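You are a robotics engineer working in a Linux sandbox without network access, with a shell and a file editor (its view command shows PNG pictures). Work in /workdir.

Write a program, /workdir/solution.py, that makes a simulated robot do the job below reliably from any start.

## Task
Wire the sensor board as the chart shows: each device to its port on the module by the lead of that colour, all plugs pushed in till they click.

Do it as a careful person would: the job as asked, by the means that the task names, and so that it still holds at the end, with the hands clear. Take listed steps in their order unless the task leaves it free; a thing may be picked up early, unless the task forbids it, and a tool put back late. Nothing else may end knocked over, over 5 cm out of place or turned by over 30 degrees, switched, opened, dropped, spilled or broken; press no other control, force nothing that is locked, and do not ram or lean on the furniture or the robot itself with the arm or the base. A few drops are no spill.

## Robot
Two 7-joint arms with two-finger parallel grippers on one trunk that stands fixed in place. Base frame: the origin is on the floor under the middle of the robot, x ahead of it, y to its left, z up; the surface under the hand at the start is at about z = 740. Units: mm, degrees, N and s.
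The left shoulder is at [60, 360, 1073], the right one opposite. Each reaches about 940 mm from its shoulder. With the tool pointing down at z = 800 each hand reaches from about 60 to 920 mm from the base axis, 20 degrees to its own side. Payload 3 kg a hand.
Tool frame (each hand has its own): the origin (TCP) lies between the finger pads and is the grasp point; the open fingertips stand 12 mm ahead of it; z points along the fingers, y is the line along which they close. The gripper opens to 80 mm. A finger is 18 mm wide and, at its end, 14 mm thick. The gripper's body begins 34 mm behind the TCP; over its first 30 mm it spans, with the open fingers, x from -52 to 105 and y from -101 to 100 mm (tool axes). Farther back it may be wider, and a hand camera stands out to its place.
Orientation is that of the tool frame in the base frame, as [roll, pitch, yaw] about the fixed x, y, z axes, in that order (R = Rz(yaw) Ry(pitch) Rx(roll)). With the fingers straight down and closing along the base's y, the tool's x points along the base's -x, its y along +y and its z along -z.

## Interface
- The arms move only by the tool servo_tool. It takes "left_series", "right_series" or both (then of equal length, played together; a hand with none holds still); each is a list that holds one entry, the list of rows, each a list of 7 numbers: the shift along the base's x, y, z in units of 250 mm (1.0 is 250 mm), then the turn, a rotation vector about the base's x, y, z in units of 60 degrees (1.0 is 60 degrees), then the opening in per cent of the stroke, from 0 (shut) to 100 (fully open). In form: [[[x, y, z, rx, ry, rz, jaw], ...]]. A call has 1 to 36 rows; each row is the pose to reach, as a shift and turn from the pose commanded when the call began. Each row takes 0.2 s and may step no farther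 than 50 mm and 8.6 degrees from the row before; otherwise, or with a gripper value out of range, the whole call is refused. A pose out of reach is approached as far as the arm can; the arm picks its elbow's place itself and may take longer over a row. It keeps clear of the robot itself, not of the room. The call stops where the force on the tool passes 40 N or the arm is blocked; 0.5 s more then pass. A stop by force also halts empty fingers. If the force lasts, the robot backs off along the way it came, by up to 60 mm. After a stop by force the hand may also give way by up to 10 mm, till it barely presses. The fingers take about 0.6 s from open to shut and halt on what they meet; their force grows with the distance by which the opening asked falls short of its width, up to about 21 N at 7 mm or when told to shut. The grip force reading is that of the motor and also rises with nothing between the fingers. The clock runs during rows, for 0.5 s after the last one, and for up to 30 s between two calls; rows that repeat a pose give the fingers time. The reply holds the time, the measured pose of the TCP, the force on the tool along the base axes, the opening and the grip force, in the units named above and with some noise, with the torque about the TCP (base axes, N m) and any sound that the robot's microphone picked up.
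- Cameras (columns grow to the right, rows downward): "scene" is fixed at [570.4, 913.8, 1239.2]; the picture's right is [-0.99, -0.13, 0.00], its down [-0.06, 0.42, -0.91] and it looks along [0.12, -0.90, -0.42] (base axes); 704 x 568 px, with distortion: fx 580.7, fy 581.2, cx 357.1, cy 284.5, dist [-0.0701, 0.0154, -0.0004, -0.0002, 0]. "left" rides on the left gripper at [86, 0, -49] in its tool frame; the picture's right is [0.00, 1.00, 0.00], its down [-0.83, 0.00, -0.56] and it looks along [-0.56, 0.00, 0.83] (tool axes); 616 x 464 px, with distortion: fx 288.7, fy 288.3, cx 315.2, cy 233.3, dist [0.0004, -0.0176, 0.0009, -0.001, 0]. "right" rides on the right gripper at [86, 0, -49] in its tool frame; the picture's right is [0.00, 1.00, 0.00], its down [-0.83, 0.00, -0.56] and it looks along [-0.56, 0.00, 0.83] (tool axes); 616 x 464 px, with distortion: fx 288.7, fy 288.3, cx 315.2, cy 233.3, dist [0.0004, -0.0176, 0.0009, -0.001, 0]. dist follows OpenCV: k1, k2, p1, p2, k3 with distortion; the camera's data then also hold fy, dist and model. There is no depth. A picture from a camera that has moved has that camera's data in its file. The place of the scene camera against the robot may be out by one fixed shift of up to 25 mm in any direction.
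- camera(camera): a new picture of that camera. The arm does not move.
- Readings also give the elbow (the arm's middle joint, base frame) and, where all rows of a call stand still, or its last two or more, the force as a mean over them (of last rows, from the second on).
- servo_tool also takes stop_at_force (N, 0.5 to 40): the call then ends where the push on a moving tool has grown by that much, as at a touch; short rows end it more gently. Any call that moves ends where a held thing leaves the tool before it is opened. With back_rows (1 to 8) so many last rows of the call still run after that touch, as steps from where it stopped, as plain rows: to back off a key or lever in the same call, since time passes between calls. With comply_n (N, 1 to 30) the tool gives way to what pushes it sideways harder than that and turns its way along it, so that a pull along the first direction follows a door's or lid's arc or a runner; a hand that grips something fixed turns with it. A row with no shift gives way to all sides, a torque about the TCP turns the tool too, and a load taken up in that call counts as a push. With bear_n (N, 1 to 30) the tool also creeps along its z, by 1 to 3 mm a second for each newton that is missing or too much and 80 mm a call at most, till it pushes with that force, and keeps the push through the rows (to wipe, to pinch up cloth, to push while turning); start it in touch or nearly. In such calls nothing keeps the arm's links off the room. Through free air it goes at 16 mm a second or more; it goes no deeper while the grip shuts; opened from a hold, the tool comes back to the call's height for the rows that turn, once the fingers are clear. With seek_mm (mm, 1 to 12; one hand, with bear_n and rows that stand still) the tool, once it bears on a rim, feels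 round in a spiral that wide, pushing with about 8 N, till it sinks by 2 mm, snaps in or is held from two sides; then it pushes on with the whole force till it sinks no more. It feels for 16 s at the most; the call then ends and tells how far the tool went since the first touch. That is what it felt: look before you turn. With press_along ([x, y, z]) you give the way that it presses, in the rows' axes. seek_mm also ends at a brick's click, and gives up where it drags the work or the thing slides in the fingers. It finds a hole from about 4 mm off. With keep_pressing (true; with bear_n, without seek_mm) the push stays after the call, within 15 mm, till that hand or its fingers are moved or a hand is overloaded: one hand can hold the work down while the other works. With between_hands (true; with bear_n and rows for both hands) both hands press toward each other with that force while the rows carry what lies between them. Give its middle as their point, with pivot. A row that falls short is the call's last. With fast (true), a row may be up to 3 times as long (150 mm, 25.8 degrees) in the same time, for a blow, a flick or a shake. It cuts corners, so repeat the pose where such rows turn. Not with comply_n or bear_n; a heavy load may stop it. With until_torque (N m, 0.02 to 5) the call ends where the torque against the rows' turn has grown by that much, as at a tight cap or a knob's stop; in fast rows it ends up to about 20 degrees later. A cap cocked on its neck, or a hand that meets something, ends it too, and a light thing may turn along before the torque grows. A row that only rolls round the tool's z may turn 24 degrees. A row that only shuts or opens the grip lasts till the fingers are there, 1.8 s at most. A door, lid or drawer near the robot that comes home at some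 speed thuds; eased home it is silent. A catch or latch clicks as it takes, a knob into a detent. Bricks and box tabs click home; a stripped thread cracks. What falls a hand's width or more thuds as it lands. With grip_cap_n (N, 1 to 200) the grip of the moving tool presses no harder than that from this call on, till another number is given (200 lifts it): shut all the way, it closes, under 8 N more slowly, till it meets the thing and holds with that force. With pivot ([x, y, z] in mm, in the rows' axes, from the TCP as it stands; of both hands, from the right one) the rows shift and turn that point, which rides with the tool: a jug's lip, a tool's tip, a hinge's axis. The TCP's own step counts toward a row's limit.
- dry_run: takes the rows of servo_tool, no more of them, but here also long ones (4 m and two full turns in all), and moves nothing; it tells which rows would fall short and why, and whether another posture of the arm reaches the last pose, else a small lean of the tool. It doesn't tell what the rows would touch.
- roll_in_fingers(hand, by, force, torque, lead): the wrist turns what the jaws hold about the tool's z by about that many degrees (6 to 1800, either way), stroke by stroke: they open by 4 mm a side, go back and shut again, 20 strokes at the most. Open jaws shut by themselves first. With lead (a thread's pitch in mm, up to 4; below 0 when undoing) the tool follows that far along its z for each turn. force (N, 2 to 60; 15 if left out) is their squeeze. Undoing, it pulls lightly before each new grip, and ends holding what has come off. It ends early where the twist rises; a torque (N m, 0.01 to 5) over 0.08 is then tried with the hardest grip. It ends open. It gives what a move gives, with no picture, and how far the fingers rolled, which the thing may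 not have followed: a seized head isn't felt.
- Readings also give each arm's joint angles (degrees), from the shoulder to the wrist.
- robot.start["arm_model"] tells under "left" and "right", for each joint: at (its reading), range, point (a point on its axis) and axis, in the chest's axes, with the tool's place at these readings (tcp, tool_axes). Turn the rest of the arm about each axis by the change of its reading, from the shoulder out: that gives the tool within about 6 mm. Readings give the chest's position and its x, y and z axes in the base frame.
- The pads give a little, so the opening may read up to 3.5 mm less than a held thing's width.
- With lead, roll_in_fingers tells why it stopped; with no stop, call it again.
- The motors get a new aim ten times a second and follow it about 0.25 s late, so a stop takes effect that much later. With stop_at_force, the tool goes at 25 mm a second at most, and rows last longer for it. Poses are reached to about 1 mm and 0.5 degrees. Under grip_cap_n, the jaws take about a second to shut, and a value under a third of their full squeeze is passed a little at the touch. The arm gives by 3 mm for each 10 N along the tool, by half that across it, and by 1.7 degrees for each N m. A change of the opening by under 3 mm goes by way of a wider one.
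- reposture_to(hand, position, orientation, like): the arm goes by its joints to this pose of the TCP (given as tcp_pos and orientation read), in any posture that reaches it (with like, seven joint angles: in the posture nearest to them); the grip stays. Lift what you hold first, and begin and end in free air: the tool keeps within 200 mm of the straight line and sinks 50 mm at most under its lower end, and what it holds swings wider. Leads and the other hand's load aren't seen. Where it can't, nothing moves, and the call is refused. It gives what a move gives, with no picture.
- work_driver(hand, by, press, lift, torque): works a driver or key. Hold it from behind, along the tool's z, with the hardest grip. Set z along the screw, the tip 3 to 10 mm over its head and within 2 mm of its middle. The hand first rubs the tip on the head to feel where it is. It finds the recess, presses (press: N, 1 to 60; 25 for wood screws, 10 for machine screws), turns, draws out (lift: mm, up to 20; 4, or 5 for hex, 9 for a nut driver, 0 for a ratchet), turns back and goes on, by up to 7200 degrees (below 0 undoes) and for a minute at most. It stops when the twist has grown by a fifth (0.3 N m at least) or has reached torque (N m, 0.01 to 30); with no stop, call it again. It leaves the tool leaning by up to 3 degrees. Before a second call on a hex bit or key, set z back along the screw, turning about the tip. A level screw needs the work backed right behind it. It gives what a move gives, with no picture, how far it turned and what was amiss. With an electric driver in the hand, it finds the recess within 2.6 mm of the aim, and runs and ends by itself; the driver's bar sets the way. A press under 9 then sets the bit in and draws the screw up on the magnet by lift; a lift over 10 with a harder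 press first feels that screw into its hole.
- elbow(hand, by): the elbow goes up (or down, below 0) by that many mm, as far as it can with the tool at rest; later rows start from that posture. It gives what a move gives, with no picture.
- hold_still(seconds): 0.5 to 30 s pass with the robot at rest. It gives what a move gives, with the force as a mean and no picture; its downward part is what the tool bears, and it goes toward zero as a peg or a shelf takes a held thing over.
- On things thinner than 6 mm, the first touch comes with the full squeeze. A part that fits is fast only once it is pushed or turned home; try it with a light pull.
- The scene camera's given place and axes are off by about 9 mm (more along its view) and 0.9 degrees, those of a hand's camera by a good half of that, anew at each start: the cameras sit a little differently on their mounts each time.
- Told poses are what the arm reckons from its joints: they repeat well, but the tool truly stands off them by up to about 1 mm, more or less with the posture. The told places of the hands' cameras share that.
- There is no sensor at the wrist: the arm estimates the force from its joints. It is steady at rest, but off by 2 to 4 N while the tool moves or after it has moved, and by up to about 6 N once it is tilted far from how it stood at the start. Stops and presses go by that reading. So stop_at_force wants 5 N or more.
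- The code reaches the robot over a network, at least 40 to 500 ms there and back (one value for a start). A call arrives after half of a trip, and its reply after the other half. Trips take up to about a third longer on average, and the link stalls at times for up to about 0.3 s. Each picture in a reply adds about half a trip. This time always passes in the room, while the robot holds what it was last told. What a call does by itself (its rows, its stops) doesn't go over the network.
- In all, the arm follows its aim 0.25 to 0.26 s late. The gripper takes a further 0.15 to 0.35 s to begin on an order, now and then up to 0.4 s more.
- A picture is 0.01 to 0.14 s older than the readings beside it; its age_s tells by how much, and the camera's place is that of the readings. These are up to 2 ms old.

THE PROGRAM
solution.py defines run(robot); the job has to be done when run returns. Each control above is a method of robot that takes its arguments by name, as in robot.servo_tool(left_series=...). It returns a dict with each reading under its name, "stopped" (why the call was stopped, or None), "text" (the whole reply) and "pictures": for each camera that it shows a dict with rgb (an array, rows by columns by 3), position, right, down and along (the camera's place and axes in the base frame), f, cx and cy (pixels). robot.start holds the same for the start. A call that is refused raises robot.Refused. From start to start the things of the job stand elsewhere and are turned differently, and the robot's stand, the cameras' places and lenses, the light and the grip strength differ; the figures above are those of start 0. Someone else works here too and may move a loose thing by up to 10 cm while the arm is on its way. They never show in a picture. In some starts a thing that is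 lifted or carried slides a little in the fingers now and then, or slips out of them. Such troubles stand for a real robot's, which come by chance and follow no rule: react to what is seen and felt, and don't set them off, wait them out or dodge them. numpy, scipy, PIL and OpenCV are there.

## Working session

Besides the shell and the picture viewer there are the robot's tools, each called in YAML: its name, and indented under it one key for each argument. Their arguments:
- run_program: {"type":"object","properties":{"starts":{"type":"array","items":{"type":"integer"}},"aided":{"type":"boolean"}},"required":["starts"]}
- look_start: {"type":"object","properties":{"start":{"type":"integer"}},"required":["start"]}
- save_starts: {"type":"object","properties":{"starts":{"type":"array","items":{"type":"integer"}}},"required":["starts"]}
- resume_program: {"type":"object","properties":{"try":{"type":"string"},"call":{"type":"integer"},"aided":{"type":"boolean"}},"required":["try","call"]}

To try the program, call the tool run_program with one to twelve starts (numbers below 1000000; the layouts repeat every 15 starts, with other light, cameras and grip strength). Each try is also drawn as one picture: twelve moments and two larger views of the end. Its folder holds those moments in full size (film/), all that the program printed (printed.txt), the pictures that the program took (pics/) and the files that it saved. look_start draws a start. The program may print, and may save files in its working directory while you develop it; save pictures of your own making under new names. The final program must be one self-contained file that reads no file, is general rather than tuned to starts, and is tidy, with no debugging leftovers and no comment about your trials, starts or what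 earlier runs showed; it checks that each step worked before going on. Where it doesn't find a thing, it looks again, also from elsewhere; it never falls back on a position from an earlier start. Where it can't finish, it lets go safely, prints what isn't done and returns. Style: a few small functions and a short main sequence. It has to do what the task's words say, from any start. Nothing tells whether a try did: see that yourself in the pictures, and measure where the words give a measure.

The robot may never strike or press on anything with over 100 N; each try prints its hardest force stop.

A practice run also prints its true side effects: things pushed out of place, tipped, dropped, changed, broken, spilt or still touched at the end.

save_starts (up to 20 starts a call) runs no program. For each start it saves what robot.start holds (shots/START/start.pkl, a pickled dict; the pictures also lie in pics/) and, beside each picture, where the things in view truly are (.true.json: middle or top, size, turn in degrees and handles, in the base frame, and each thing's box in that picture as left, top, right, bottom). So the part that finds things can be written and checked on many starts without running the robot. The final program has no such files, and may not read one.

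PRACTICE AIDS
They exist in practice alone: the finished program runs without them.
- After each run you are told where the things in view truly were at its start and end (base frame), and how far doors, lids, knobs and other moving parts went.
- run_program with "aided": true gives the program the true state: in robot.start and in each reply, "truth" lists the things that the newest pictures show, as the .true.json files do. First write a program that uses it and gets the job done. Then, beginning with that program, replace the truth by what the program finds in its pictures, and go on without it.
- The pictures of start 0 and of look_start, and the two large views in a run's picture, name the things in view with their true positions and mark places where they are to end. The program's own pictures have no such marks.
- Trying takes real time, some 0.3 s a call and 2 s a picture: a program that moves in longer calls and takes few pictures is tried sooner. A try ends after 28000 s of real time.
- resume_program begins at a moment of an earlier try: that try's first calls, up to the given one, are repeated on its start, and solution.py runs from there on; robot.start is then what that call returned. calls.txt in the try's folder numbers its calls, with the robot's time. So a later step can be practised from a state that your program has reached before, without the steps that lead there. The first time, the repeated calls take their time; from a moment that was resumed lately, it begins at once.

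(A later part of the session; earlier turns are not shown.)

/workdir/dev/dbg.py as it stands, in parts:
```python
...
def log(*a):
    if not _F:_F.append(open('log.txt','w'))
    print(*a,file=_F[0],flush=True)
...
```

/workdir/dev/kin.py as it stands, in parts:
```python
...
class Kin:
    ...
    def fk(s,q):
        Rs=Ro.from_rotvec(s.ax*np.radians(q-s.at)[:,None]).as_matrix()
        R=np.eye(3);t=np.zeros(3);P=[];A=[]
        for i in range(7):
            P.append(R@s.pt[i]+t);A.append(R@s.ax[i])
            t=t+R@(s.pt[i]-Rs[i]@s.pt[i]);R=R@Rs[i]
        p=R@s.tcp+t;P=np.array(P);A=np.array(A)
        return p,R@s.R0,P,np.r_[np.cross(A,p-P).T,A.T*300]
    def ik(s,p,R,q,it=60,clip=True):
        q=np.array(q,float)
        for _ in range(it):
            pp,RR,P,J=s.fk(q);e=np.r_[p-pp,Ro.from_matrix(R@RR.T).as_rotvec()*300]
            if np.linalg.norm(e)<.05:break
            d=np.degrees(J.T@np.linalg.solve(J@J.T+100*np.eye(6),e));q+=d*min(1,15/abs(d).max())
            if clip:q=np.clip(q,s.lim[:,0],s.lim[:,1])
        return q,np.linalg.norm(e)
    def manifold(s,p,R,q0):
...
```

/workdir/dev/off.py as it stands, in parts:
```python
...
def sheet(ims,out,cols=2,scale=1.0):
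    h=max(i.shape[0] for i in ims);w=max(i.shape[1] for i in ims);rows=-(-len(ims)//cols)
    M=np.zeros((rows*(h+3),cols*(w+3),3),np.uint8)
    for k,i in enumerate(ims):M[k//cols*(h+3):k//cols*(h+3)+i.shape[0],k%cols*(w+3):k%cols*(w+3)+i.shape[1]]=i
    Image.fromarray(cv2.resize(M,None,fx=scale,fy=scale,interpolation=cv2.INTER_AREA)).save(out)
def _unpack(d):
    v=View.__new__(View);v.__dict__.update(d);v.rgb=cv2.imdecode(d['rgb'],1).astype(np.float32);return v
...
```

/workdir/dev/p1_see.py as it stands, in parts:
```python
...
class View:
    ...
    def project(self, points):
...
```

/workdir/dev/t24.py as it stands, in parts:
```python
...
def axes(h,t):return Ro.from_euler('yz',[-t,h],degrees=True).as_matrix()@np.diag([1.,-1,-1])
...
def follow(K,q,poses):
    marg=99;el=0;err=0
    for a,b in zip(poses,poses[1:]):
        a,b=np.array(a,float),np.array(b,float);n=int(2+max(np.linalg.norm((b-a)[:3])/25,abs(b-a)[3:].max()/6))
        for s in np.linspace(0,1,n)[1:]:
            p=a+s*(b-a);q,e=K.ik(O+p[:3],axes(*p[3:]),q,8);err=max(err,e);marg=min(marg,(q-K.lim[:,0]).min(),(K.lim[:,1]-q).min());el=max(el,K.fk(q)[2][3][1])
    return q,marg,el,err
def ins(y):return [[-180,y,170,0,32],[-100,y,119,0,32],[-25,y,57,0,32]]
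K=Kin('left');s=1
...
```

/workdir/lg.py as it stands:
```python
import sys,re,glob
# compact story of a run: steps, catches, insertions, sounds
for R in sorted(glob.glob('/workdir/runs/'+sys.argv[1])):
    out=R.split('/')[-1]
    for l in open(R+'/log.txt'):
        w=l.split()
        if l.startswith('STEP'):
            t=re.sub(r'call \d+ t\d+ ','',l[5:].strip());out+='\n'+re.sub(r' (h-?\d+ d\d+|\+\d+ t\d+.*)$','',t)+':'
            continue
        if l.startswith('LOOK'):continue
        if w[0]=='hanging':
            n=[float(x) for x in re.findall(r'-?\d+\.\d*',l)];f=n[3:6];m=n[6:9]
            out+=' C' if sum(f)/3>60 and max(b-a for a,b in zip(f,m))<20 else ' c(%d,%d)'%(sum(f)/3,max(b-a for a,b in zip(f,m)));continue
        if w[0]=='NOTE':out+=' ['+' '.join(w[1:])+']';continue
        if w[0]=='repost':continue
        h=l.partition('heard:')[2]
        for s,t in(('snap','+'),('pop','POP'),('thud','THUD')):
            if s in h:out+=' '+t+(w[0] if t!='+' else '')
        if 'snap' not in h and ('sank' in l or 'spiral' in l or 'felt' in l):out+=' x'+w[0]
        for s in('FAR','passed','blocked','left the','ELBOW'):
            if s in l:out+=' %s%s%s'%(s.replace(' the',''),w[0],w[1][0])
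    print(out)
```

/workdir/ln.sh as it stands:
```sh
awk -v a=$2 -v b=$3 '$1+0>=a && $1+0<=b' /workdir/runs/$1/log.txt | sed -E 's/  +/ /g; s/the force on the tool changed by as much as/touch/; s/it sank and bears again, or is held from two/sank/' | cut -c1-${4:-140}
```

```bash
cd /workdir; python3 lg.py '018*'; grep -h hanging runs/018*/log.txt
```

```text
018_start0
1 rake r yellow (-46,44):
2 rake r purple (-9,-107):
3 hold l black plug (-103,318): c(96,25) c(91,21) c(100,22) C + +
4 hold l orange plug (-163,252): C + +
5 hold l green plug (-203,343): C + +
6 rake r purple (-90,-115):
7 hold r purple plug (-170,-162): C FAR282l FAR285l FAR288l C FAR315l FAR318l FAR321l C FAR348l FAR351l FAR352l C FAR379l FAR382l FAR383l
8 hold l purple cable (-170,226): c(66,31) C THUD432 C x455 x458 passed461l C FAR488l FAR491l FAR494l THUD500
9 hold l purple plug (-74,238): c(35,4) c(28,17) c(28,25) c(29,17)
10 hold r purple plug (-166,54): c(56,37) c(52,34) c(56,30) c(56,24) ELBOW624l ELBOW625r ELBOW626r ELBOW627r ELBOW628r ELBOW629r ELBOW630r
11 hold r purple plug (-159,-323): C FAR665l + +
12 rake r yellow (-108,28):
13 rake l yellow (-137,74):
14 rake l yellow (-161,73):
15 rake r yellow (-163,-19):
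16 rake r yellow (-72,10):
17 rake l yellow (-56,177):
18 rake l yellow (-56,89):
19 rake r yellow (-78,28):
20 rake l yellow (-56,277):
21 hold l yellow cable (-134,328): C THUD822 c(63,29) C x856 FAR859l x862 C x889 x892 + +
22 DONE t2295:
018_start1
1 rake r yellow (-23,-179):
2 hold l purple plug (-148,357): C + +
3 hold r green plug (-218,-21): C + +
4 hold r orange plug (-171,-213): C + x186 +
5 rake r yellow (-92,-180):
6 hold r yellow plug (-185,-228): C + +
7 hold r black cable (-131,-53): c(42,39) c(44,30) c(35,28) ELBOW302l ELBOW303r ELBOW304r ELBOW305r ELBOW306r c(34,17) ELBOW313l ELBOW314r ELBOW315r ELBOW316r ELBOW317r ELBOW318r ELBOW319r
8 hold r black plug (-146,-377):
9 hold r black plug (-146,-377): c(47,19) c(32,22) c(31,19) c(33,34) ELBOW383l ELBOW384r ELBOW385r ELBOW386r ELBOW387r ELBOW388r ELBOW389r
10 hold r black plug (-149,-318): c(40,22) c(43,15) c(38,25) c(39,18) ELBOW446l ELBOW447r ELBOW448r ELBOW449r ELBOW450r ELBOW451r ELBOW452r
11 hold l black plug (-202,33): c(51,50) c(63,42) c(56,33) c(57,30)
12 hold l black plug (-160,451): c(60,12) x550 + x562 x565 +
13 DONE t1383:
018_start3
1 rake l black (-39,144):
2 hold l green plug (-224,320): C C + +
3 hold l yellow plug (-206,104): C + +
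4 hold r purple plug (-128,-118): C + +
5 hold r orange plug (-167,-190): C + +
6 rake r black (-27,-255):
7 rake r black (-52,-221):
8 hold r black plug (-174,-268): c(34,32) c(40,33) c(54,17) c(40,26) ELBOW339l ELBOW340r ELBOW341r ELBOW342r ELBOW343r ELBOW344r ELBOW345r
9 hold r black plug (-158,-326): left359r
10 hold r black plug (-223,-368): c(46,23) c(41,15) c(34,6) c(35,12) ELBOW418l ELBOW419r ELBOW420r ELBOW421r ELBOW422r ELBOW423r ELBOW424r
11 hold r black plug (-164,-329): c(47,18) c(44,20) c(42,26) c(43,19) ELBOW482l ELBOW483r ELBOW484r ELBOW485r ELBOW486r ELBOW487r ELBOW488r
12 hold r black cable (-154,-278): c(19,12) c(35,45) c(39,37) ELBOW535l ELBOW536r ELBOW537r ELBOW538r ELBOW539r c(41,15) ELBOW546l ELBOW547r ELBOW548r ELBOW549r ELBOW550r ELBOW551r ELBOW552r
13 hold r black plug (-160,-378):
14 hold r black plug (-160,-378):
15 hold r black cable (-140,-317): c(42,28) c(44,17) c(48,19) ELBOW613l ELBOW614r ELBOW615r ELBOW616r ELBOW617r c(46,19) ELBOW624l ELBOW625r ELBOW626r ELBOW627r ELBOW628r ELBOW629r ELBOW630r
16 hold r black cable (-165,-308): c(37,18) c(38,7) c(35,7) ELBOW676l ELBOW677r ELBOW678r ELBOW679r ELBOW680r c(37,11) ELBOW687l ELBOW688r ELBOW689r ELBOW690r ELBOW691r ELBOW692r ELBOW693r
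17 hold r black cable (-136,-355): c(29,19) c(58,22) c(54,18) ELBOW739l ELBOW740r ELBOW741r ELBOW742r ELBOW743r C THUD755 THUD758
18 hold r black plug (-66,-295): c(28,15) c(4,27) c(9,11) ELBOW805l ELBOW806r ELBOW807r ELBOW808r ELBOW809r c(8,16) ELBOW816l ELBOW817r ELBOW818r ELBOW819r ELBOW820r ELBOW821r ELBOW822r
19 hold r black cable (-165,-253): c(46,21) c(49,11) c(42,21) ELBOW868l ELBOW869r ELBOW870r ELBOW871r ELBOW872r c(40,21) ELBOW879l ELBOW880r ELBOW881r ELBOW882r ELBOW883r ELBOW884r ELBOW885r
20 hold l black plug (-181,38): c(43,15) c(44,16) c(45,22) c(44,15)
21 hold l black plug (-165,447): c(15,19) c(37,20) c(25,29) c(19,24)
22 hold l black plug (-142,70): c(23,17) c(36,29) c(22,10) c(42,23)
23 hold l black plug (-166,429): c(38,17) c(10,26) c(18,17) c(36,9)
24 hold l black plug (-159,427): c(46,16) c(47,15) c(41,37) c(47,14)
25 hold l black plug (-171,466): c(52,10) c(51,17) c(49,15) c(57,18)
26 hold l black plug (-164,498): c(56,16) C x1313 passed1316r passed1319r c(57,25) C x1357 + x1369 +
27 DONE t3167:
018_start6
1 rake l purple (-43,338):
2 rake l black (-45,120):
3 hold r orange plug (-199,-206): C + x105 +
4 hold l green plug (-173,391): C + +
5 rake l purple (-81,332):
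6 hold l purple plug (-187,379): C FAR208l FAR211l FAR214l C FAR241l FAR244l FAR245l C x272 x275 FAR278l C FAR305l FAR308l FAR311l THUD317
7 hold l yellow plug (-152,246): C + +
8 hold l purple plug (-192,348): C FAR401l FAR404l FAR407l C FAR434l FAR437l FAR438l C FAR465l FAR468l FAR469l C FAR496l FAR497l
9 hold l purple plug (-67,251): C + +
10 rake l black (-89,130):
11 rake l black (-114,93):
12 rake l black (-152,116):
13 rake r black (-57,-166):
14 hold r black plug (-81,-258): c(54,25) C x654 + +
15 DONE t1640:
  hanging black [-140.2  199.8  150.3] [ 82.  52. 154.] [ 88.  77. 160.]
  hanging black [-139.9  202.2  148.9] [ 71.  59. 145.] [ 84.  80. 157.]
  hanging black [-139.1  202.7  149.3] [ 85.  64. 152.] [107.  80. 160.]
  hanging black [-140.3  202.1  149.6] [ 71.  75. 143.] [ 81.  92. 158.]
  hanging orange [-138.5  200.9  149.8] [124. 105. 152.] [128. 110. 157.]
  hanging green [-139.   200.4  149.9] [120. 116. 159.] [124. 120. 160.]
  hanging purple [-139.9 -161.5  148.8] [100.  95. 137.] [103. 109. 148.]
  hanging purple [-138.8 -160.2  149.2] [ 96.  96. 137.] [101. 104. 144.]
  hanging purple [-139.  -161.   148.2] [ 89. 104. 139.] [ 95. 115. 145.]
  hanging purple [-139.  -161.2  148.9] [ 92. 100. 135.] [ 94. 104. 147.]
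  hanging purple [-142.   233.8  154.5] [89. 18. 91.] [93. 49. 93.]
  hanging purple [-141.7  232.4  154.8] [90. 49. 89.] [93. 55. 92.]
  hanging purple [-122.9 -164.7  156.2] [ 45.  84. 130.] [ 50.  92. 138.]
  hanging purple [-124.6 -166.9  157. ] [24. 59. 98.] [ 33.  70. 109.]
  hanging purple [-133.3  157.6  193.2] [26. 79.  0.] [30. 83.  0.]
  hanging purple [-120.7  209.   173.8] [19. 23. 44.] [26. 40. 48.]
  hanging purple [-120.2  206.7  172.9] [18. 20. 46.] [25. 45. 49.]
  hanging purple [-116.5  204.2  164.2] [ 6. 50. 32.] [23. 51. 48.]
  hanging purple [-120.9 -166.6  159.6] [65. 33. 70.] [ 71.  47. 107.]
  hanging purple [-120.8 -169.2  156.6] [58. 27. 71.] [ 75.  39. 105.]
  hanging purple [-121.5 -168.   160. ] [67. 29. 73.] [ 76.  44. 103.]
  hanging purple [-123.  -165.2  160.8] [66. 24. 79.] [ 75.  38. 103.]
  hanging purple [-157.6 -166.4  158.8] [39. 82. 72.] [44. 91. 79.]
  hanging yellow [-138.4  257.9  138.3] [-33.  97. 159.] [-21. 100. 160.]
  hanging yellow [-138.9 -161.   157.9] [-31.  77. 143.] [ -2.  88. 148.]
  hanging yellow [-138.  -160.6  157.1] [ 77.  74. 135.] [ 83.  85. 141.]
  hanging yellow [-133.5 -164.   157.5] [ 66.  72. 141.] [ 68.  85. 143.]
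  hanging purple [-138.   199.8  150.5] [111. 109. 155.] [115. 116. 160.]
  hanging green [-141.2 -161.   150.4] [ 93.  93. 128.] [ 95. 100. 134.]
  hanging orange [-139.7 -159.9  149.7] [ 91.  93. 131.] [ 94.  96. 134.]
  hanging yellow [-142.4 -160.1  150.6] [ 99.  99. 131.] [104. 103. 134.]
  hanging black [-140.5 -208.5  153.8] [46.  7. 74.] [ 50.  21. 113.]
  hanging black [-152.9 -186.6  171.2] [20. 72. 40.] [29. 84. 70.]
  hanging black [-140.7 -200.3  154.1] [13. 15. 78.] [34. 43. 83.]
  hanging black [-152.8 -184.8  171.7] [-3. 62. 45.] [14. 66. 53.]
  hanging black [-149.1 -167.4  157.3] [43. 13. 87.] [ 46.  31. 106.]
  hanging black [-148.8 -165.9  152.2] [16.  5. 75.] [38. 25. 82.]
  hanging black [-149.2 -173.9  156.3] [13. 17. 65.] [32. 29. 82.]
  hanging black [-150.7 -163.8  163.7] [29. 28. 43.] [33. 62. 63.]
  hanging black [-155.4 -161.8  157.8] [24. 30. 67.] [43. 52. 75.]
  hanging black [-153.3 -168.8  154.7] [35. 11. 84.] [46. 26. 96.]
  hanging black [-155.2 -159.   163.4] [30. 53. 33.] [38. 66. 58.]
  hanging black [-152.4 -173.   155.4] [37. 15. 67.] [47. 30. 85.]
  hanging black [-143.4  201.8  154.3] [30. 31. 94.] [ 80.  50. 112.]
  hanging black [-143.9  201.6  152.4] [ 48.  29. 112.] [ 90.  47. 116.]
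  hanging black [-143.5  201.   155.8] [64. 32. 73.] [ 86.  42. 106.]
  hanging black [-143.5  202.5  152.1] [ 43.  25. 105.] [ 73.  39. 111.]
  hanging black [-149.2  206.1  161. ] [59. 31. 90.] [63. 43. 92.]
  hanging green [-141.   241.8  160.2] [46. 80. 71.] [58. 84. 85.]
  hanging green [-140.1  202.6  148.2] [118. 109. 121.] [127. 118. 125.]
  hanging yellow [-141.8  201.3  150. ] [117. 108. 120.] [129. 114. 130.]
  hanging purple [-139.  -160.8  149.1] [ 88.  92. 141.] [ 92.  98. 147.]
  hanging orange [-139.5 -161.3  149.7] [ 88.  97. 156.] [ 97. 103. 159.]
  hanging black [-140.  -157.4  153.9] [14. 35. 54.] [26. 45. 86.]
  hanging black [-139.2 -166.   149.5] [20.  8. 92.] [27. 41. 97.]
  hanging black [-139.7 -162.6  151.1] [53. 36. 74.] [63. 52. 91.]
  hanging black [-139.1 -165.   149.8] [28.  9. 83.] [37. 35. 96.]
  hanging black [-132.8 -165.3  154.3] [38. 31. 69.] [43. 44. 92.]
  hanging black [-131.9 -165.2  150.5] [16. 27. 81.] [31. 31. 84.]
  hanging black [-133.  -164.4  159.5] [29. 25. 49.] [35. 28. 54.]
  hanging black [-133.5 -165.7  160.9] [17. 39. 50.] [29. 44. 57.]
  hanging black [-124.4 -166.8  152.9] [53. 32. 57.] [56. 43. 75.]
  hanging black [-123.4 -168.7  153.6] [43. 24. 66.] [48. 44. 82.]
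  hanging black [-124.1 -166.7  152.1] [29. 44. 53.] [40. 49. 79.]
  hanging black [-123.9 -167.1  153.5] [43. 29. 57.] [48. 41. 76.]
  hanging black [-140.8 -222.4  164.6] [ 4. 19. 35.] [16. 29. 43.]
  hanging black [-139.3 -210.9  142.3] [ 22. -11.  96.] [ 25.  34. 100.]
  hanging black [-139.  -207.8  144.8] [18.  4. 95.] [26. 41. 97.]
  hanging black [-138.4 -208.3  142.7] [20.  9. 94.] [28. 24. 98.]
  hanging black [-143.5 -199.7  151.7] [16. 17. 94.] [33. 45. 99.]
  hanging black [-144.4 -192.8  152.5] [32. 21. 80.] [49. 36. 95.]
  hanging black [-144.5 -196.   152.3] [36. 20. 89.] [51. 39. 97.]
  hanging black [-143.9 -194.5  151.6] [29. 15. 95.] [37. 34. 95.]
  hanging black [-145.6 -201.1  140.1] [41. 19. 52.] [49. 32. 70.]
  hanging black [-133.2 -214.2  193.7] [47. 33. 35.] [52. 40. 37.]
  hanging black [-133.4 -215.7  193.7] [42. 34. 30.] [49. 40. 35.]
  hanging black [-145.3 -199.8  140.5] [32. 22. 57.] [40. 30. 68.]
  hanging black [-137.8 -210.6  168.6] [29. 32. 27.] [43. 51. 44.]
  hanging black [-142.9 -211.4  160.1] [58. 23. 93.] [68. 45. 97.]
  hanging black [-143.4 -212.9  160.2] [40. 32. 91.] [58. 38. 97.]
  hanging black [-144.  -211.6  159.8] [69. 35. 91.] [74. 39. 97.]
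  hanging black [-124.9 -195.9  141.6] [-38.  57.  65.] [-32.  72.  70.]
  hanging black [-127.9 -187.2  144.1] [-40. -10.  63.] [-32.  -2.  90.]
  hanging black [-126.8 -194.4  155.3] [-33.  30.  32.] [-30.  38.  43.]
  hanging black [-123.4 -190.   153.3] [-30.  22.  33.] [-30.  38.  38.]
  hanging black [-141.8 -198.8  154.1] [41.  7. 92.] [48. 28. 95.]
  hanging black [-141.5 -197.2  155.2] [37. 23. 87.] [41. 34. 95.]
  hanging black [-141.6 -194.6  157.6] [30. 26. 70.] [36. 47. 82.]
  hanging black [-140.5 -199.7  153.5] [45. -8. 84.] [50. 13. 94.]
  hanging black [-134.8  193.3  192.6] [62. 42. 27.] [72. 57. 42.]
  hanging black [-134.   194.   190.4] [71. 35. 28.] [80. 51. 39.]
  hanging black [-134.1  192.   192.3] [66. 45. 24.] [77. 53. 46.]
  hanging black [-133.5  194.9  192.5] [65. 41. 28.] [76. 53. 43.]
  hanging black [-123.3  185.8  183. ] [26. -9. 29.] [41. 10. 46.]
  hanging black [-136.1  197.7  162.8] [55. 20. 38.] [66. 27. 58.]
  hanging black [-128.1  191.7  169.3] [30. 19. 27.] [59. 38. 47.]
  hanging black [-125.   192.6  184.3] [26.  5. 26.] [36. 18. 50.]
  hanging black [-130.7  183.5  179.9] [ 48.  31. -10.] [65. 40.  6.]
  hanging black [-127.9  179.3  196.3] [62.  3. 44.] [69. 32. 54.]
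  hanging black [-138.7  201.   185.2] [ 76. -14.   5.] [80. -8. 15.]
  hanging black [-119.   169.8  186.2] [41. 15. 71.] [47. 20. 94.]
  hanging black [-128.4  178.3  197.7] [60. 15. 40.] [68. 32. 53.]
  hanging black [-121.   205.7  178.7] [-0.  6. 24.] [ 7. 32. 38.]
  hanging black [-135.   198.5  189.5] [ 67. -15.   2.] [73. -1. 19.]
  hanging black [-118.   169.1  190.5] [36.  9. 63.] [45. 17. 70.]
  hanging black [-160.5  213.9  196.1] [47. 38. 53.] [63. 49. 67.]
  hanging black [-161.4  211.7  196.2] [39. 37. 65.] [54. 43. 70.]
  hanging black [-158.   232.7  161.2] [78. 35. 12.] [88. 42. 49.]
  hanging black [-163.5  218.9  153.5] [50. 31. 60.] [64. 35. 68.]
  hanging black [-164.6  210.   157.4] [46. 44. 66.] [56. 49. 72.]
  hanging black [-164.1  217.6  156.6] [39. 47. 67.] [56. 52. 71.]
  hanging black [-164.2  211.6  156. ] [39. 42. 67.] [54. 51. 74.]
  hanging black [-161.6  221.   153.8] [81. 35. 55.] [85. 43. 73.]
  hanging black [-163.2  217.2  155. ] [58. 51. 60.] [62. 57. 76.]
  hanging black [-161.8  220.4  151.8] [72. 55. 62.] [80. 60. 72.]
  hanging black [-132.4  216.9  145.3] [74. 23. 75.] [85. 48. 87.]
  hanging black [-132.2  217.5  144.5] [80. 28. 86.] [89. 42. 97.]
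  hanging orange [-139.1 -159.7  149.5] [ 94. 103. 150.] [100. 110. 158.]
  hanging green [-139.2  199.5  149.3] [ 90. 104. 156.] [ 93. 107. 160.]
  hanging purple [-139.9  201.   151. ] [108. 100. 158.] [113. 105. 160.]
  hanging purple [-134.8 -159.2  153.2] [ 77.  93. 146.] [ 82.  98. 151.]
  hanging purple [-135.2 -161.3  151.8] [ 69.  95. 141.] [ 74.  98. 143.]
  hanging purple [-133.8 -159.2  152.1] [ 70.  82. 137.] [ 73.  87. 146.]
  hanging yellow [-139.3  199.8  148.8] [100.  99. 159.] [103. 103. 160.]
  hanging purple [-129.8  205.2  150.3] [83. 62. 94.] [89. 65. 98.]
  hanging purple [-124.5 -162.4  153.7] [ 50.  82. 134.] [ 55.  89. 136.]
  hanging purple [-125.4 -165.6  152.6] [ 41.  76. 137.] [ 55.  80. 142.]
  hanging purple [-125.6 -163.6  152.4] [ 45.  67. 128.] [ 53.  72. 134.]
  hanging purple [-121.3  205.4  155.9] [66. 59. 67.] [74. 64. 81.]
  hanging black [-140.2 -163.2  150.5] [50. 23. 89.] [73. 48. 94.]
  hanging black [-140.1 -162.8  151.1] [63. 30. 88.] [67. 47. 95.]
```

```bash
cd /workdir; cat > dev/t25.py <<'E'
exec(open('dev/off.py').read())
import sys
ims=[]
for p in sys.argv[2:]:
    f=sorted(glob.glob('runs/'+p))[0];c,g,vs=pickle.load(open(f,'rb'))
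    for d in vs:
        v=_unpack(d);im=v.rgb.astype(np.uint8).copy();u=v.project(g);cv2.circle(im,(int(u[0]),int(u[1])),40,(255,0,0),1);ims.append(im)
sheet(ims,'v/a.png',3,float(sys.argv[1]))
E
python3 dev/t25.py 0.8 '018_start0/c03*' '018_start3/c08*'
```

```text
(no output)
```

View /workdir/v/a.png

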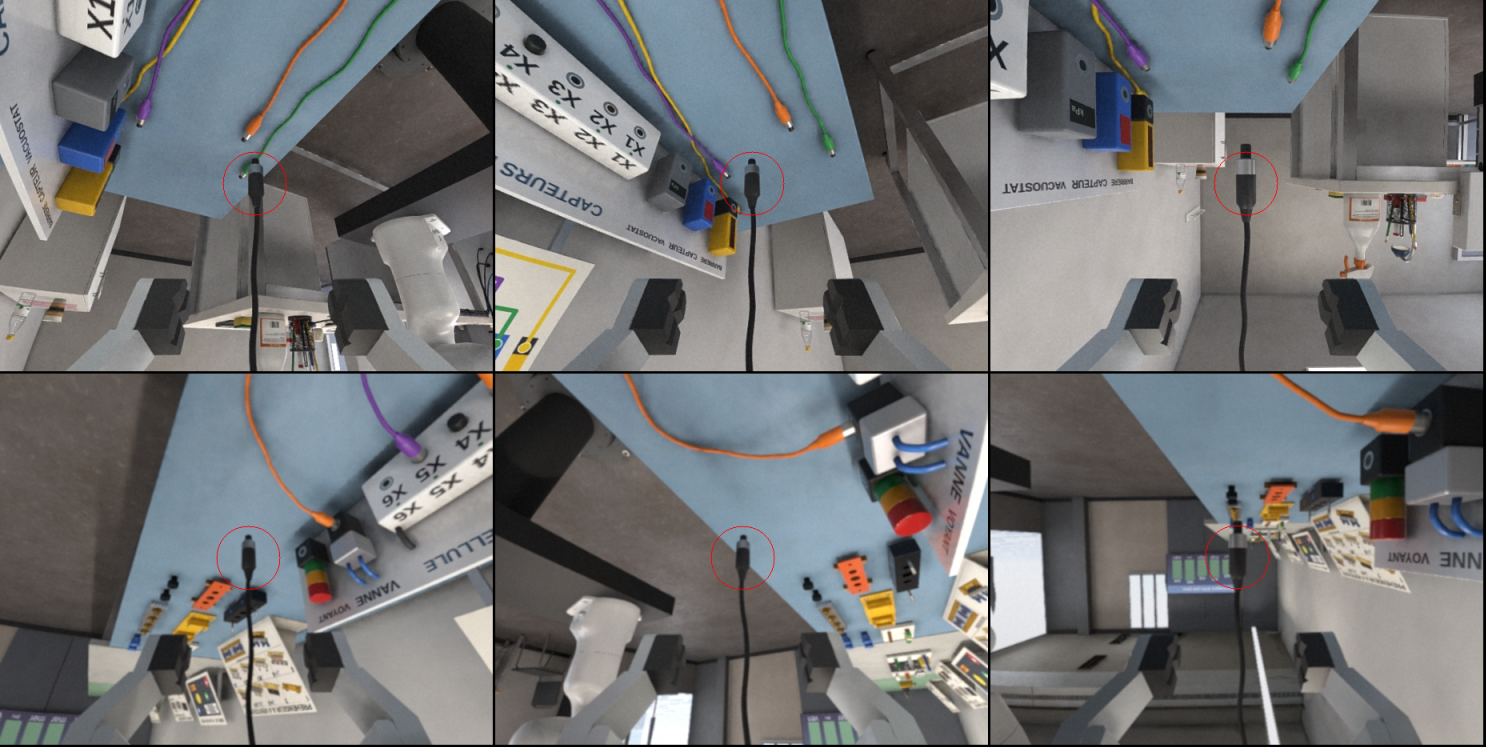

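```bash
cd /workdir; cat > flips.py <<'E'
import sys,re,glob,collections
import numpy as np
C=collections.Counter()
for R in sorted(glob.glob('runs/'+sys.argv[1])):
    prev=None
    for l in open(R+'/log.txt'):
        m=re.match(r'\s+(\d+) l \[(.*?)\] h(-?\d+).*q \[(.*?)\]',l)
        if l.startswith('  repost left'):prev=None
        if not m:continue
        p=np.array(m[2].split(),float);q=np.array(m[4].split(),int);cur=(int(m[1]),p.round().astype(int),int(m[3]),q)
        if prev is not None and (q[1]<0)!=(prev[3][1]<0) and cur[0]>45 and sum(C.values())<int(sys.argv[2]):
            C[R]+=1;print(R[-6:],*prev,'->',*cur)
        prev=cur
E
python3 flips.py '018*' 22 | sed -E 's/  +/ /g'; sh ln.sh 018_start0 249 290 120
```

```text
start0 141 [-216 380 235] 0 [-115 19 102 150 -73 10 -128] -> 146 [-163 208 165] 92 [-112 -32 132 114 -7 57 -62]
start0 186 [-41 66 166] 0 [-131 -37 154 107 0 12 -148] -> 187 [-215 380 234] 0 [-131 10 118 153 -52 2 -142]
start0 204 [-140 269 576] 90 [-106 -25 106 71 -8 102 -90] -> 217 [-100 302 120] 0 [ -52 42 53 122 -103 23 -100]
start0 253 [-216 381 235] 0 [-113 22 100 149 -76 13 -126] -> 266 [-188 -78 275] 120 [-90 -30 123 107 47 45 -50]
start0 292 [-95 229 164] 0 [-154 -22 162 129 -34 -2 -135] -> 293 [-214 381 236] 0 [-140 9 128 154 -42 0 -150]
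start0 293 [-214 381 236] 0 [-140 9 128 154 -42 0 -150] -> 299 [-189 -78 274] 120 [-103 -22 139 108 34 40 -44]
start0 325 [-93 231 165] 0 [-154 -22 162 129 -35 -2 -134] -> 326 [-214 380 236] 0 [-148 8 138 155 -34 -1 -157]
start0 326 [-214 380 236] 0 [-148 8 138 155 -34 -1 -157] -> 332 [-187 -77 275] 121 [-103 -22 140 108 34 39 -42]
start0 356 [-95 229 164] 0 [-153 -22 160 129 -34 -2 -134] -> 357 [-214 380 236] 0 [-148 8 139 155 -31 -1 -159]
start0 357 [-214 380 236] 0 [-148 8 139 155 -31 -1 -159] -> 363 [-188 -77 275] 120 [-101 -23 137 109 36 40 -44]
start0 387 [-95 230 165] 0 [-156 -22 163 129 -37 -2 -132] -> 388 [-215 379 234] 0 [-146 8 136 155 -35 -1 -156]
start0 466 [-216 381 235] 0 [-119 15 105 150 -67 6 -132] -> 472 [-188 -79 275] 120 [-97 -25 132 108 39 42 -46]
start0 498 [-94 229 165] 0 [-154 -22 162 129 -35 -1 -135] -> 499 [-216 381 236] 0 [-146 8 136 155 -37 -1 -154]
start0 516 [-86 241 189] -13 [ -54 40 63 122 -84 24 -126] -> 517 [-140 270 577] 90 [-105 -26 104 72 -8 102 -91]
start0 759 [-72 178 164] 0 [ -35 40 53 115 -88 31 -101] -> 764 [-102 90 164] 0 [-126 -29 149 122 -11 5 -139]
start0 773 [-150 90 165] 0 [-116 -25 141 130 -18 2 -130] -> 777 [-214 380 234] 0 [-111 25 98 148 -79 15 -124]
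start0 867 [-215 379 236] 0 [-121 14 108 151 -65 5 -133] -> 873 [-188 -77 275] 120 [-100 -24 135 108 37 41 -45]
start1 192 [-41 65 166] 0 [ -14 45 45 100 -78 37 -104] -> 193 [-214 379 235] 0 [ -11 -7 14 156 31 -1 -207]
start1 571 [-40 -60 166] 0 [ 0 55 46 83 -79 47 -102] -> 572 [-216 379 235] 0 [ -2 -7 3 157 18 -2 -197]
start3 48 [-70 145 165] 0 [ -34 44 57 113 -89 37 -100] -> 53 [-224 276 165] 91 [-102 -22 120 133 -15 48 -60]
start3 251 [-42 63 165] 1 [ -14 44 45 100 -80 37 -101] -> 252 [-214 381 236] 0 [ -12 -7 16 155 33 -1 -209]
start3 947 [-176 429 165] 90 [-48 21 50 127 -60 59 -48] -> 948 [-215 380 235] 0 [ 14 -7 -17 157 -1 -2 -182]
 249 r [-148.5 -116.2 164.6] h-0 E0.8 F [ 4 -2 1] g0.0 q [-34 34 59 125 -91 34 -88] 
 250 both [-215.5 259.7 234.7] h0 E0.7 g28.2 F[1 0 1] [-215.3 -99. 235.4] h0 E1.1 g0.0 F[ 3 0 -2] 
 253 l [-215.6 381.1 235.4] h-0 E1.3 F [1 0 2] g28.2 q [-113 22 100 149 -76 13 -126] 
 254 r [-149.2 -122.9 165.3] h-118 E0.7 F [ 2 -2 0] g22.1 q [ -5 46 45 87 -43 93 -12] 
 256 r [-166.5 -152.8 164.9] h-117 E0.6 F [3 0 0] g22.1 q [-10 42 46 95 -42 89 -13] 
 257 r [-165.5 -153.1 33. ] h-117 E0.6 F [ 2 -1 1] g22.1 q [ -6 55 39 93 -49 80 -8] 
 258 r [-165.7 -153.7 15.3] h-117 E4.4 F [ 4 -2 2] g22.1 q [ -5 56 38 93 -50 79 -8] touch 
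 259 r [-165.8 -154.2 16.3] h-117 E0.6 F [ 4 -2 1] g22.1 q [ -5 56 38 93 -50 78 -8] 
 260 r [-165.8 -154.2 16.3] h-117 E0.0 F [ 4 -2 1] g13.9 q [ -5 56 38 93 -50 78 -8] 
 261 r [-165.8 -153.9 189.8] h-117 E0.4 F [ 4 -2 1] g13.9 q [-10 39 46 95 -40 91 -15] 
 262 r [-140.2 -230.6 576.6] h-90 E0.8 F [ 2 -1 0] g13.9 q [-11 22 51 63 -47 118 -67] 
 263 r [-139.8 -229.7 437.6] h-90 E0.7 F [2 0 0] g13.9 q [-24 16 54 91 -40 98 -58] 
 264 r [-140. -228.9 472.9] h-90 E1.1 F [ 3 -1 -1] g13.9 q [-22 16 54 85 -40 102 -60] 
 265 r [-139.9 -231.1 576.4] h-90 E1.3 F [ 3 -1 -1] g13.9 q [-11 22 51 62 -47 118 -67] 
 266 l [-187.7 -78.3 275.2] h120 E0.9 F [0 1 0] g50.0 q [-90 -30 123 107 47 45 -50] 
 268 l [-92.6 -78.5 274.9] h60 E1.1 F [ 0 -1 0] g50.0 q [-126 -48 141 64 49 82 -106] 
 270 l [-139.8 -58.6 189.7] h90 E0.8 F [ 1 2 -3] g50.0 q [-119 -38 141 105 100 65 -125] 
 272 l [-139.7 -112. 157.8] h90 E0.6 F [ 1 1 -2] g50.0 q [-116 -47 140 97 106 64 -122] 
 273 l [-140. -152.7 157.4] h90 E0.6 F [ 1 2 -3] g50.0 q [-114 -50 141 92 108 62 -119] 
 274 l [-140.3 -153.1 157.5] h90 E0.6 F [ 1 1 -2] g13.9 q [-114 -50 141 92 108 62 -119] 
 275 both [-159.9 -207.7 415. ] h-90 E0.4 g13.9 F[ 4 -2 0] [-160.1 48.8 150.5] h90 E0.9 g13.9 F[0 2 0] 
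 276 both [-160.7 -186.3 210.3] h-10 E0.8 g13.9 F[ 4 -2 0] [-159.7 145.9 209.4] h10 E1.0 g13.9 F[ 0 -1 0] 
 277 both [-179.2 229.9 170.2] h0 E0.9 g13.9 F[ 1 -1 1] [-179.4 -49.9 170. ] h-10 E0.6 g13.9 F[ 4 -3 -1] 
 278 l [-100.4 231. 119.5] h-0 E0.8 F [ 0 -1 0] g13.9 q [-147 -29 164 131 18 -9 -179] 
 280 l [-57.3 230.1 58.3] h-0 E0.8 F [1 1 2] g13.9 q [-154 -42 165 119 -4 -11 -158] 
 281 l [-43.2 231.5 57.2] h0 E1.4 F [0 0 3] g13.9 q [-156 -43 165 116 -15 -9 -149] 
 282 l [-36.7 232.2 57.1] h0 E6.5 F [0 0 0] g13.9 q [-157 -43 165 114 -19 -8 -145] FAR 
 283 l [-55.5 229.5 55.1] h0 E1.8 F [ 0 -1 0] g13.9 q [-154 -42 161 117 -28 -10 -136] 
 284 l [-45.2 229.7 54.7] h-0 E1.4 F [0 1 1] g13.9 q [-156 -43 163 115 -28 -10 -137] 
 285 l [-33.6 230.8 58.1] h0 E12.1 F [-3 2 -1] g13.9 q [-158 -44 164 112 -29 -8 -136] FAR 
 286 l [-55.6 228. 61.6] h-0 E2.9 F [ 0 -3 3] g13.9 q [-154 -42 160 117 -29 -10 -135] 
 287 l [-43.9 231.4 60.8] h-0 E1.0 F [0 1 1] g13.9 q [-157 -42 163 115 -30 -8 -135] 
 288 l [-38.1 231.8 60.3] h-0 E5.8 F [0 0 2] g13.9 q [-158 -43 164 114 -30 -8 -136] FAR 
 289 l [-79.2 229.6 58.3] h-0 E1.3 F [1 0 2] g13.9 q [-150 -40 157 122 -30 -13 -133] 
 290 l [-79.1 229.7 58.1] h-0 E0.2 F [ 0 -1 1] g27.9 q [-150 -41 157 122 -30 -13 -133] 
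```

```bash
cd /workdir; cat > dev/t26.py <<'E'
import sys;sys.path.insert(0,'dev')
from t24 import *
print(K.lim.T)
for p in([-25,231,57,0,32],[-180,231,170,0,32]):
  print(p)
  for q0 in([-154,-42,160,119,-4,-11,-158],[-33,54,44,106,-104,28,-96]):
    for q in K.manifold(O+p[:3],axes(*p[3:]),q0)[::3]:
        f=K.fk(q);print('  ',q,f[2][3],'smin %.0f'%np.linalg.svd(f[3])[1][-1])
    print()
E
python3 dev/t26.py
```

```text
[[-164.  -99. -164.    6. -164.  -33. -209.]
 [ 164.   99.  164.  174.  164.  179.  119.]]
[-25, 231, 57, 0, 32]
   [-159.  -44.  164.  111.  -22.   -7. -144.] [ 327.  280. 1244.] smin 78

   [ -55.   99.   80.  107. -129.   66. -119.] [ 305.  567. 1011.] smin 153
   [ -51.   84.   72.  106. -120.   55. -111.] [ 321.  556. 1082.] smin 136
   [ -44.   70.   61.  104. -112.   43. -106.] [ 333.  525. 1143.] smin 115
   [ -35.   59.   49.  103. -104.   32. -101.] [ 340.  483. 1189.] smin 94
   [-24.  51.  34. 102. -96.  21. -99.] [ 342.  436. 1218.] smin 74
   [-12.  46.  19. 102. -88.  12. -98.] [ 342.  390. 1234.] smin 56
   [   1.   44.    4.  103.  -78.    4. -101.] [ 340.  349. 1241.] smin 43
   [  12.   44.   -8.  105.  -63.   -2. -109.] [ 336.  315. 1242.] smin 42
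   [  18.   44.  -13.  108.  -46.   -5. -123.] [ 331.  294. 1243.] smin 54
   [  21.   44.  -14.  111.  -28.   -6. -138.] [ 327.  281. 1243.] smin 71
   [  22.   44.  -13.  112.  -10.   -7. -154.] [ 325.  271. 1243.] smin 85
   [  24.   45.  -12.  112.    7.   -7. -170.] [ 322.  263. 1241.] smin 87
   [  25.   45.  -11.  111.   25.   -7. -186.] [ 320.  254. 1239.] smin 75
   [  28.   46.  -11.  109.   43.   -5. -202.] [ 318.  242. 1235.] smin 58

[-180, 231, 170, 0, 32]
   [-122.  -16.  147.  143.   51.   -8. -204.] [ 180.  254. 1358.] smin 23
   [-122.  -15.  145.  145.   33.   -8. -188.] [ 179.  261. 1360.] smin 31
   [-121.  -15.  140.  147.   15.   -9. -173.] [ 179.  265. 1362.] smin 38
   [-120.  -15.  135.  147.   -3.   -9. -158.] [ 179.  269. 1363.] smin 43
   [-120.  -15.  131.  147.  -21.   -9. -143.] [ 181.  272. 1363.] smin 44
   [-121.  -16.  130.  145.  -39.   -8. -127.] [ 185.  277. 1363.] smin 38
   [-125.  -15.  131.  142.  -56.   -7. -112.] [ 189.  284. 1363.] smin 27
   [-134.  -14.  139.  139.  -71.   -5.  -99.] [ 195.  299. 1364.] smin 19
   [-149.  -12.  154.  137.  -79.   -2.  -93.] [ 199.  319. 1366.] smin 23

   [ -73.   97.   90.  142. -124.   84. -112.] [ 229.  637. 1035.] smin 154
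   [ -73.   80.   88.  140. -116.   70. -105.] [ 231.  634. 1125.] smin 158
   [ -71.   63.   85.  139. -110.   56. -100.] [ 228.  604. 1210.] smin 138
   [ -68.   46.   80.  138. -104.   42.  -95.] [ 223.  552. 1281.] smin 112
   [-62.  31.  71. 137. -99.  28. -92.] [ 217.  488. 1329.] smin 84
   [-50.  21.  58. 136. -94.  18. -90.] [ 211.  432. 1353.] smin 63
   [-35.  15.  42. 136. -91.  12. -89.] [ 207.  396. 1362.] smin 49
   [-19.  12.  25. 136. -89.   8. -89.] [ 205.  372. 1365.] smin 41
   [ -2.  11.   8. 136. -86.   4. -90.] [ 203.  354. 1367.] smin 34
   [ 14.  11.  -9. 137. -83.   2. -91.] [ 201.  337. 1367.] smin 29
   [ 30.  12. -25. 137. -79.  -2. -93.] [ 199.  319. 1366.] smin 23
   [ 45.  14. -40. 139. -71.  -5. -99.] [ 195.  300. 1364.] smin 19
   [  55.   15.  -49.  142.  -57.   -7. -112.] [ 190.  284. 1363.] smin 27
   [  59.   16.  -50.  145.  -39.   -8. -127.] [ 185.  277. 1363.] smin 38
   [  60.   15.  -49.  147.  -21.   -9. -142.] [ 181.  272. 1363.] smin 44
   [  60.   15.  -45.  147.   -3.   -9. -158.] [ 179.  269. 1363.] smin 43
   [  59.   15.  -40.  147.   15.   -9. -173.] [ 179.  266. 1362.] smin 38
   [  58.   15.  -35.  145.   33.   -8. -188.] [ 179.  261. 1361.] smin 31
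   [  58.   16.  -33.  143.   51.   -8. -204.] [ 180.  254. 1358.] smin 23
```

```bash
cd /workdir; cat > dev/t26.py <<'E'
import sys;sys.path.insert(0,'dev')
from t24 import *
LIKE=np.array([-55,42,70,128,-100,35,-95])
for y in(375,303,231,67,-59):
  p=np.array([-160,y,190,0,32.]);M=[q for q in K.manifold(O+p[:3],axes(*p[3:]),LIKE)];g=min(M,key=lambda q:np.linalg.norm(q-LIKE))
  print(y,g,K.fk(g)[2][3],'then',*follow(K,g,[p]+ins(y)[1:]))
  for q0 in([-147,-29,164,131,18,-9,-179],[-126,-29,149,122,-11,5,-139]):
    q,e=K.ik(O+p[:3],axes(*p[3:]),q0,300)
    F=[K.fk(q+s*(g-q)) for s in np.linspace(0,1,21)];D=np.array([f[0]-O-p[:3] for f in F]);A=max(np.degrees(Ro.from_matrix(f[1]@F[0][1].T).magnitude()) for f in F)
    print('    from',q,'%.0f'%e,D.min(0),D.max(0),'turn %.0f'%A,'| unfixed',*follow(K,q,[p]+ins(y)[1:]))
E
python3 dev/t26.py | sed -E 's/([0-9]\.[0-9])[0-9]+/\1/g'; grep -h "repost left" runs/018*/log.txt | head -5; grep -n -A3 "reposture" runs/018_start0/calls.txt | head -12 | cut -c1-200
```

```text
375 [ -83.   34.   74.  137.  -93.   22. -114.] [ 163.  546. 1321.] then [ -54.   63.   53.  105. -105.   28. -116.] 35.9 573.8 0.0
    from [-164.   -8.  164.  147.  -26.   -8. -160.] 73 [ -5. -62.  -0.] [  7.  -0. 132.] turn 9 | unfixed [-164.  -43.  164.  108.  -70.  -12. -114.] 0.0 341.2 159.2
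    from [-164.   -8.  164.  147.  -26.   -8. -160.] 73 [ -5. -62.  -0.] [  7.  -0. 132.] turn 9 | unfixed [-164.  -43.  164.  108.  -70.  -12. -114.] 0.0 341.2 159.2
303 [ -75.   34.   76.  137.  -95.   27. -105.] [ 189.  528. 1322.] then [ -47.   63.   53.  105. -107.   32. -108.] 36.3 545.9 0.0
    from [-145.  -10.  155.  146.   16.   -7. -185.] 0 [ -0. -41.  -0.] [ 13.   0. 122.] turn 8 | unfixed [-164.  -43.  164.  114.  -24.   -9. -150.] 0.0 323.0 57.1
    from [-148.  -10.  150.  146.  -22.   -7. -154.] 0 [ -0. -18.  -0.] [  6.   1. 114.] turn 6 | unfixed [-164.  -43.  164.  113.  -29.   -9. -146.] 0.0 324.2 25.6
231 [-65.  36.  76. 134. -95.  33. -98.] [ 219.  507. 1317.] then [ -39.   63.   54.  103. -107.   36. -103.] 36.0 514.3 0.0
    from [-117.  -15.  136.  143.   21.   -4. -179.] 0 [ -7. -51.  -0.] [  5.   0. 107.] turn 9 | unfixed [-156.  -44.  164.  112.   12.   -7. -174.] 0.0 266.4 58.0
    from [-124.  -13.  136.  143.  -19.   -4. -146.] 0 [ -3. -24.  -0.] [  1.   0. 105.] turn 5 | unfixed [-158.  -44.  164.  112.  -17.   -7. -148.] 0.0 278.7 27.4
67 [-37.  43.  72. 123. -93.  48. -89.] [ 294.  440. 1286.] then [ -19.   67.   54.   92. -103.   45.  -97.] 31.5 436.6 0.0
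    from [ -94.  -30.  126.  130.   25.    7. -162.] 0 [-29. -53.  -0.] [  0.   1. 164.] turn 9 | unfixed [-128.  -55.  152.   98.   29.    5. -168.] 11.8 158.4 0.0
    from [-108.  -23.  136.  130.  -16.    6. -131.] 0 [-14. -27.  -0.] [  7.   9. 179.] turn 9 | unfixed [-138.  -51.  159.   99.   -9.    4. -139.] 4.7 200.1 0.0
-59 [-16.  51.  67. 107. -91.  58. -87.] [ 336.  358. 1247.] then [ -2.  74.  54.  74. -99.  51. -99.] 24.5 353.1 0.0
    from [ -89.  -42.  126.  113.   26.   19. -151.] 0 [-57. -54.   0.] [ 11.  22. 287.] turn 13 | unfixed [-117.  -67.  142.   79.   30.   19. -154.] 21.8 103.4 0.0
    from [-105.  -32.  142.  114.  -11.   17. -125.] 0 [-37. -36.  -0.] [ 22.  35. 312.] turn 18 | unfixed [-129.  -61.  157.   80.   -4.   17. -134.] 7.4 150.5 0.0
  repost left [ -95.   22.  101.  146.  -81.   22. -106.] 61.2
  repost left [ -95.   22.  101.  146.  -82.   22. -106.] 410.7
  repost left [ -96.   22.  102.  146.  -81.   23. -106.] 977.3
  repost left [ -95.   22.  101.  146.  -81.   22. -106.] 1288.0
  repost left [ -95.   23.  101.  146.  -80.   23. -107.] 1451.6
31:31 61.2 s reposture_to
32:32 63.9 s reposture_to
33-33 64.2 s camera
34-34 64.7 s camera
35-35 66.6 s servo_tool
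--
189:189 410.7 s reposture_to
190-190 411.1 s camera
191-191 411.5 s camera
192-192 415.3 s servo_tool
--
236:236 521.4 s reposture_to
```

```bash
cd /workdir; f(){ sh ln.sh $1 $2 $3 200 | sed -E 's/q \[[^]]*\]//; s/h-?0 //'; echo; }; f 018_start1 184 189; f 018_start6 103 108; f 018_start6 652 657; f 018_start1 548 569; f 018_start0 453 461;  f 018_start0 887 895; f 018_start3 1311 1319; grep -B1 -A12 "felt\|sank" runs/018_start1/calls.txt | head -5
```

```text
 184 l [-57.5 66.4 58. ] E0.6 F [ 0 -1 0] g13.6  
 185 l [-43.8 66.8 58. ] E0.7 F [ 0 -1 -1] g13.6  
 186 l [-29.7 65.6 60.7] E14.4 F [-2 0 -1] g13.6  sank 
 187 l [-56.7 66.3 53.8] E0.9 F [1 0 0] g13.6  
 188 l [-43.7 65.6 55.4] E1.0 F [ 0 -1 -1] g13.6  
 189 l [-26.1 65.4 60.4] E18.3 F [-1 0 -2] g13.6  sank heard: snap 

 103 l [-57.2 65. 58.2] E1.0 F [-1 -2 1] g13.9  
 104 l [-43.9 66.2 57.6] E0.4 F [ 0 -2 2] g13.9  
 105 l [-28.7 65.7 60.1] E15.4 F [-2 -2 2] g13.9  sank 
 106 l [-56.9 65.7 54.7] E0.2 F [ 1 -1 2] g13.9  
 107 l [-44.1 66.1 54.7] E0.3 F [-3 -3 2] g13.9  
 108 l [-26.9 66. 59.4] E17.8 F [-6 -1 2] g13.9  sank heard: snap 

 652 r [ -56.4 -220.1 56.9] E0.9 F [-1 0 1] g13.9  
 653 r [ -44.7 -220.8 57.5] E0.9 F [-1 1 1] g13.9  
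 654 r [ -28.9 -219.8 62.8] h-1 E16.7 F [-1 1 -2] g13.9  sank 
 655 r [ -56.6 -220.4 54.5] E0.4 F [ 2 2 -1] g13.9  
 656 r [ -44.5 -219.8 54.2] E0.8 F [-1 2 1] g13.9  
 657 r [ -25.7 -220.5 60.5] E19.8 F [-2 0 0] g13.9  sank heard: snap 

 548 r [ -56.6 -219.7 57.4] E0.5 F [-1 -2 1] g14.0  
 549 r [ -44.1 -219.9 57.4] E0.3 F [ 0 -1 1] g14.0  
 550 r [ -31.9 -219.9 55.4] h-1 E12.4 F [ 0 -2 2] g14.0  sank 
 551 r [ -57.2 -220.3 54.6] E0.4 F [1 0 0] g14.0  
 552 r [ -44. -219.3 54.2] E0.8 F [ 0 -1 1] g14.0  
 553 r [ -28.6 -220.3 54.5] h-1 E15.5 F [ 2 0 -2] g14.0  sank heard: snap 
 554 r [ -28.6 -220.3 54.6] h-1 E0.1 F [-1 -1 0] g28.0  
 555 r [ -44. -220.5 133.9] h-1 E0.9 F [ 0 -1 0] g28.0  
 556 r [ -44. -220.1 165.5] h-1 E0.6 F [1 0 0] g28.0  
 557 r [-214.7 -249.7 234.4] E0.8 F [ 1 -1 1] g28.0  
 558 l [-101.1 -60.3 119.1] E1.2 F [-1 -1 0] g13.6  
 560 l [-56.8 -59.9 57.3] E0.4 F [-1 -1 -1] g13.6  
 561 l [-43.6 -59.5 57.4] E0.6 F [-1 -2 0] g13.6  
 562 l [-30.4 -60.3 59.8] E13.4 F [ 0 -2 -1] g13.6  sank 
 563 l [-56.1 -59.7 53.7] E1.3 F [ 1 -1 0] g13.6  
 564 l [-45. -60.2 55. ] E1.1 F [ 0 0 -1] g13.6  
 565 l [-29.6 -60.3 59.4] E16.0 F [-2 0 0] g13.6  sank 
 566 l [-56. -59.4 59.7] E1.4 F [0 0 0] g13.6  
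 567 l [-45.1 -59.9 60.6] E1.1 F [-2 0 0] g13.6  
 568 l [-25.3 -59.9 56.3] E20.3 F [-1 -1 -2] g13.6  sank heard: snap 
 569 l [-25.2 -59.9 56.4] E0.1 F [ 0 -1 0] g27.6  

 453 l [-56.9 230.6 57.3] E0.4 F [0 0 0] g13.9  
 454 l [-43.9 230.4 57.7] E0.1 F [0 0 2] g13.9  
 455 l [-24.1 230.8 50.6] E21.0 F [-2 1 2] g13.9  sank 
 456 l [-56.7 230.1 54.5] E0.4 F [0 0 1] g13.9  
 457 l [-44.2 230.2 54.2] E0.5 F [ 1 -2 1] g13.9  
 458 l [-22.3 229.8 53.5] E21.9 F [ 1 -1 1] g13.9  sank 
 459 l [-56.6 230. 60.4] E0.6 F [ 0 -2 1] g13.9  
 460 l [-44.1 230.1 60.5] E0.4 F [0 1 3] g13.9  
 461 l [-16.5 232.1 62.9] E27.8 F [-13 3 8] g14.3  the force on the tool passed its limit at 40 

 887 l [-58. 374.6 56.5] E1.5 F [ 0 -1 2] g13.9  
 888 l [-45. 375.5 57.1] E1.4 F [-1 -1 2] g13.9  
 889 l [-30.1 375.3 61.9] E15.7 F [-2 -1 0] g13.9  sank 
 890 l [-56.4 374.7 54.4] E0.6 F [ 1 -2 1] g13.9  
 891 l [-43.9 375.2 54.7] E0.4 F [-2 -2 2] g13.9  
 892 l [-29. 374.8 60.4] E16.0 F [-3 -1 4] g13.9  sank 
 893 l [-57.2 374.7 60.3] E0.4 F [ 0 -1 1] g13.9  
 894 l [-43.9 374.6 60.1] E0.6 F [-2 0 0] g13.9  
 895 l [-25.8 374.4 57.5] E18.3 F [ 0 0 -1] g13.9  sank heard: snap 

 1311 r [ -57.3 -219.7 57. ] E0.8 F [-2 -1 -3] g14.0  
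 1312 r [ -43.9 -220.7 58.4] E1.0 F [-2 -2 -2] g14.0  
 1313 r [ -14. -214.9 57.8] E30.5 F [-2 -1 -4] g14.2  sank 
 1314 r [ -56.4 -218.7 54.1] E1.6 F [-2 0 -3] g14.2  
 1315 r [ -44.2 -220.4 54.2] E0.5 F [-3 0 -4] g14.2  
 1316 r [ -13.6 -224.5 53.3] E30.9 F [-6 0 -1] g14.2  the force on the tool passed its limit at 40 
 1317 r [ -56.8 -220.5 60.1] E0.7 F [-2 1 -3] g14.2  
 1318 r [ -43.2 -219.9 59.8] E1.1 F [-4 1 -2] g14.2  
 1319 r [ -13.5 -224.7 58.5] E30.1 F [-3 0 -2] g14.2  the force on the tool passed its limit at 40 
```

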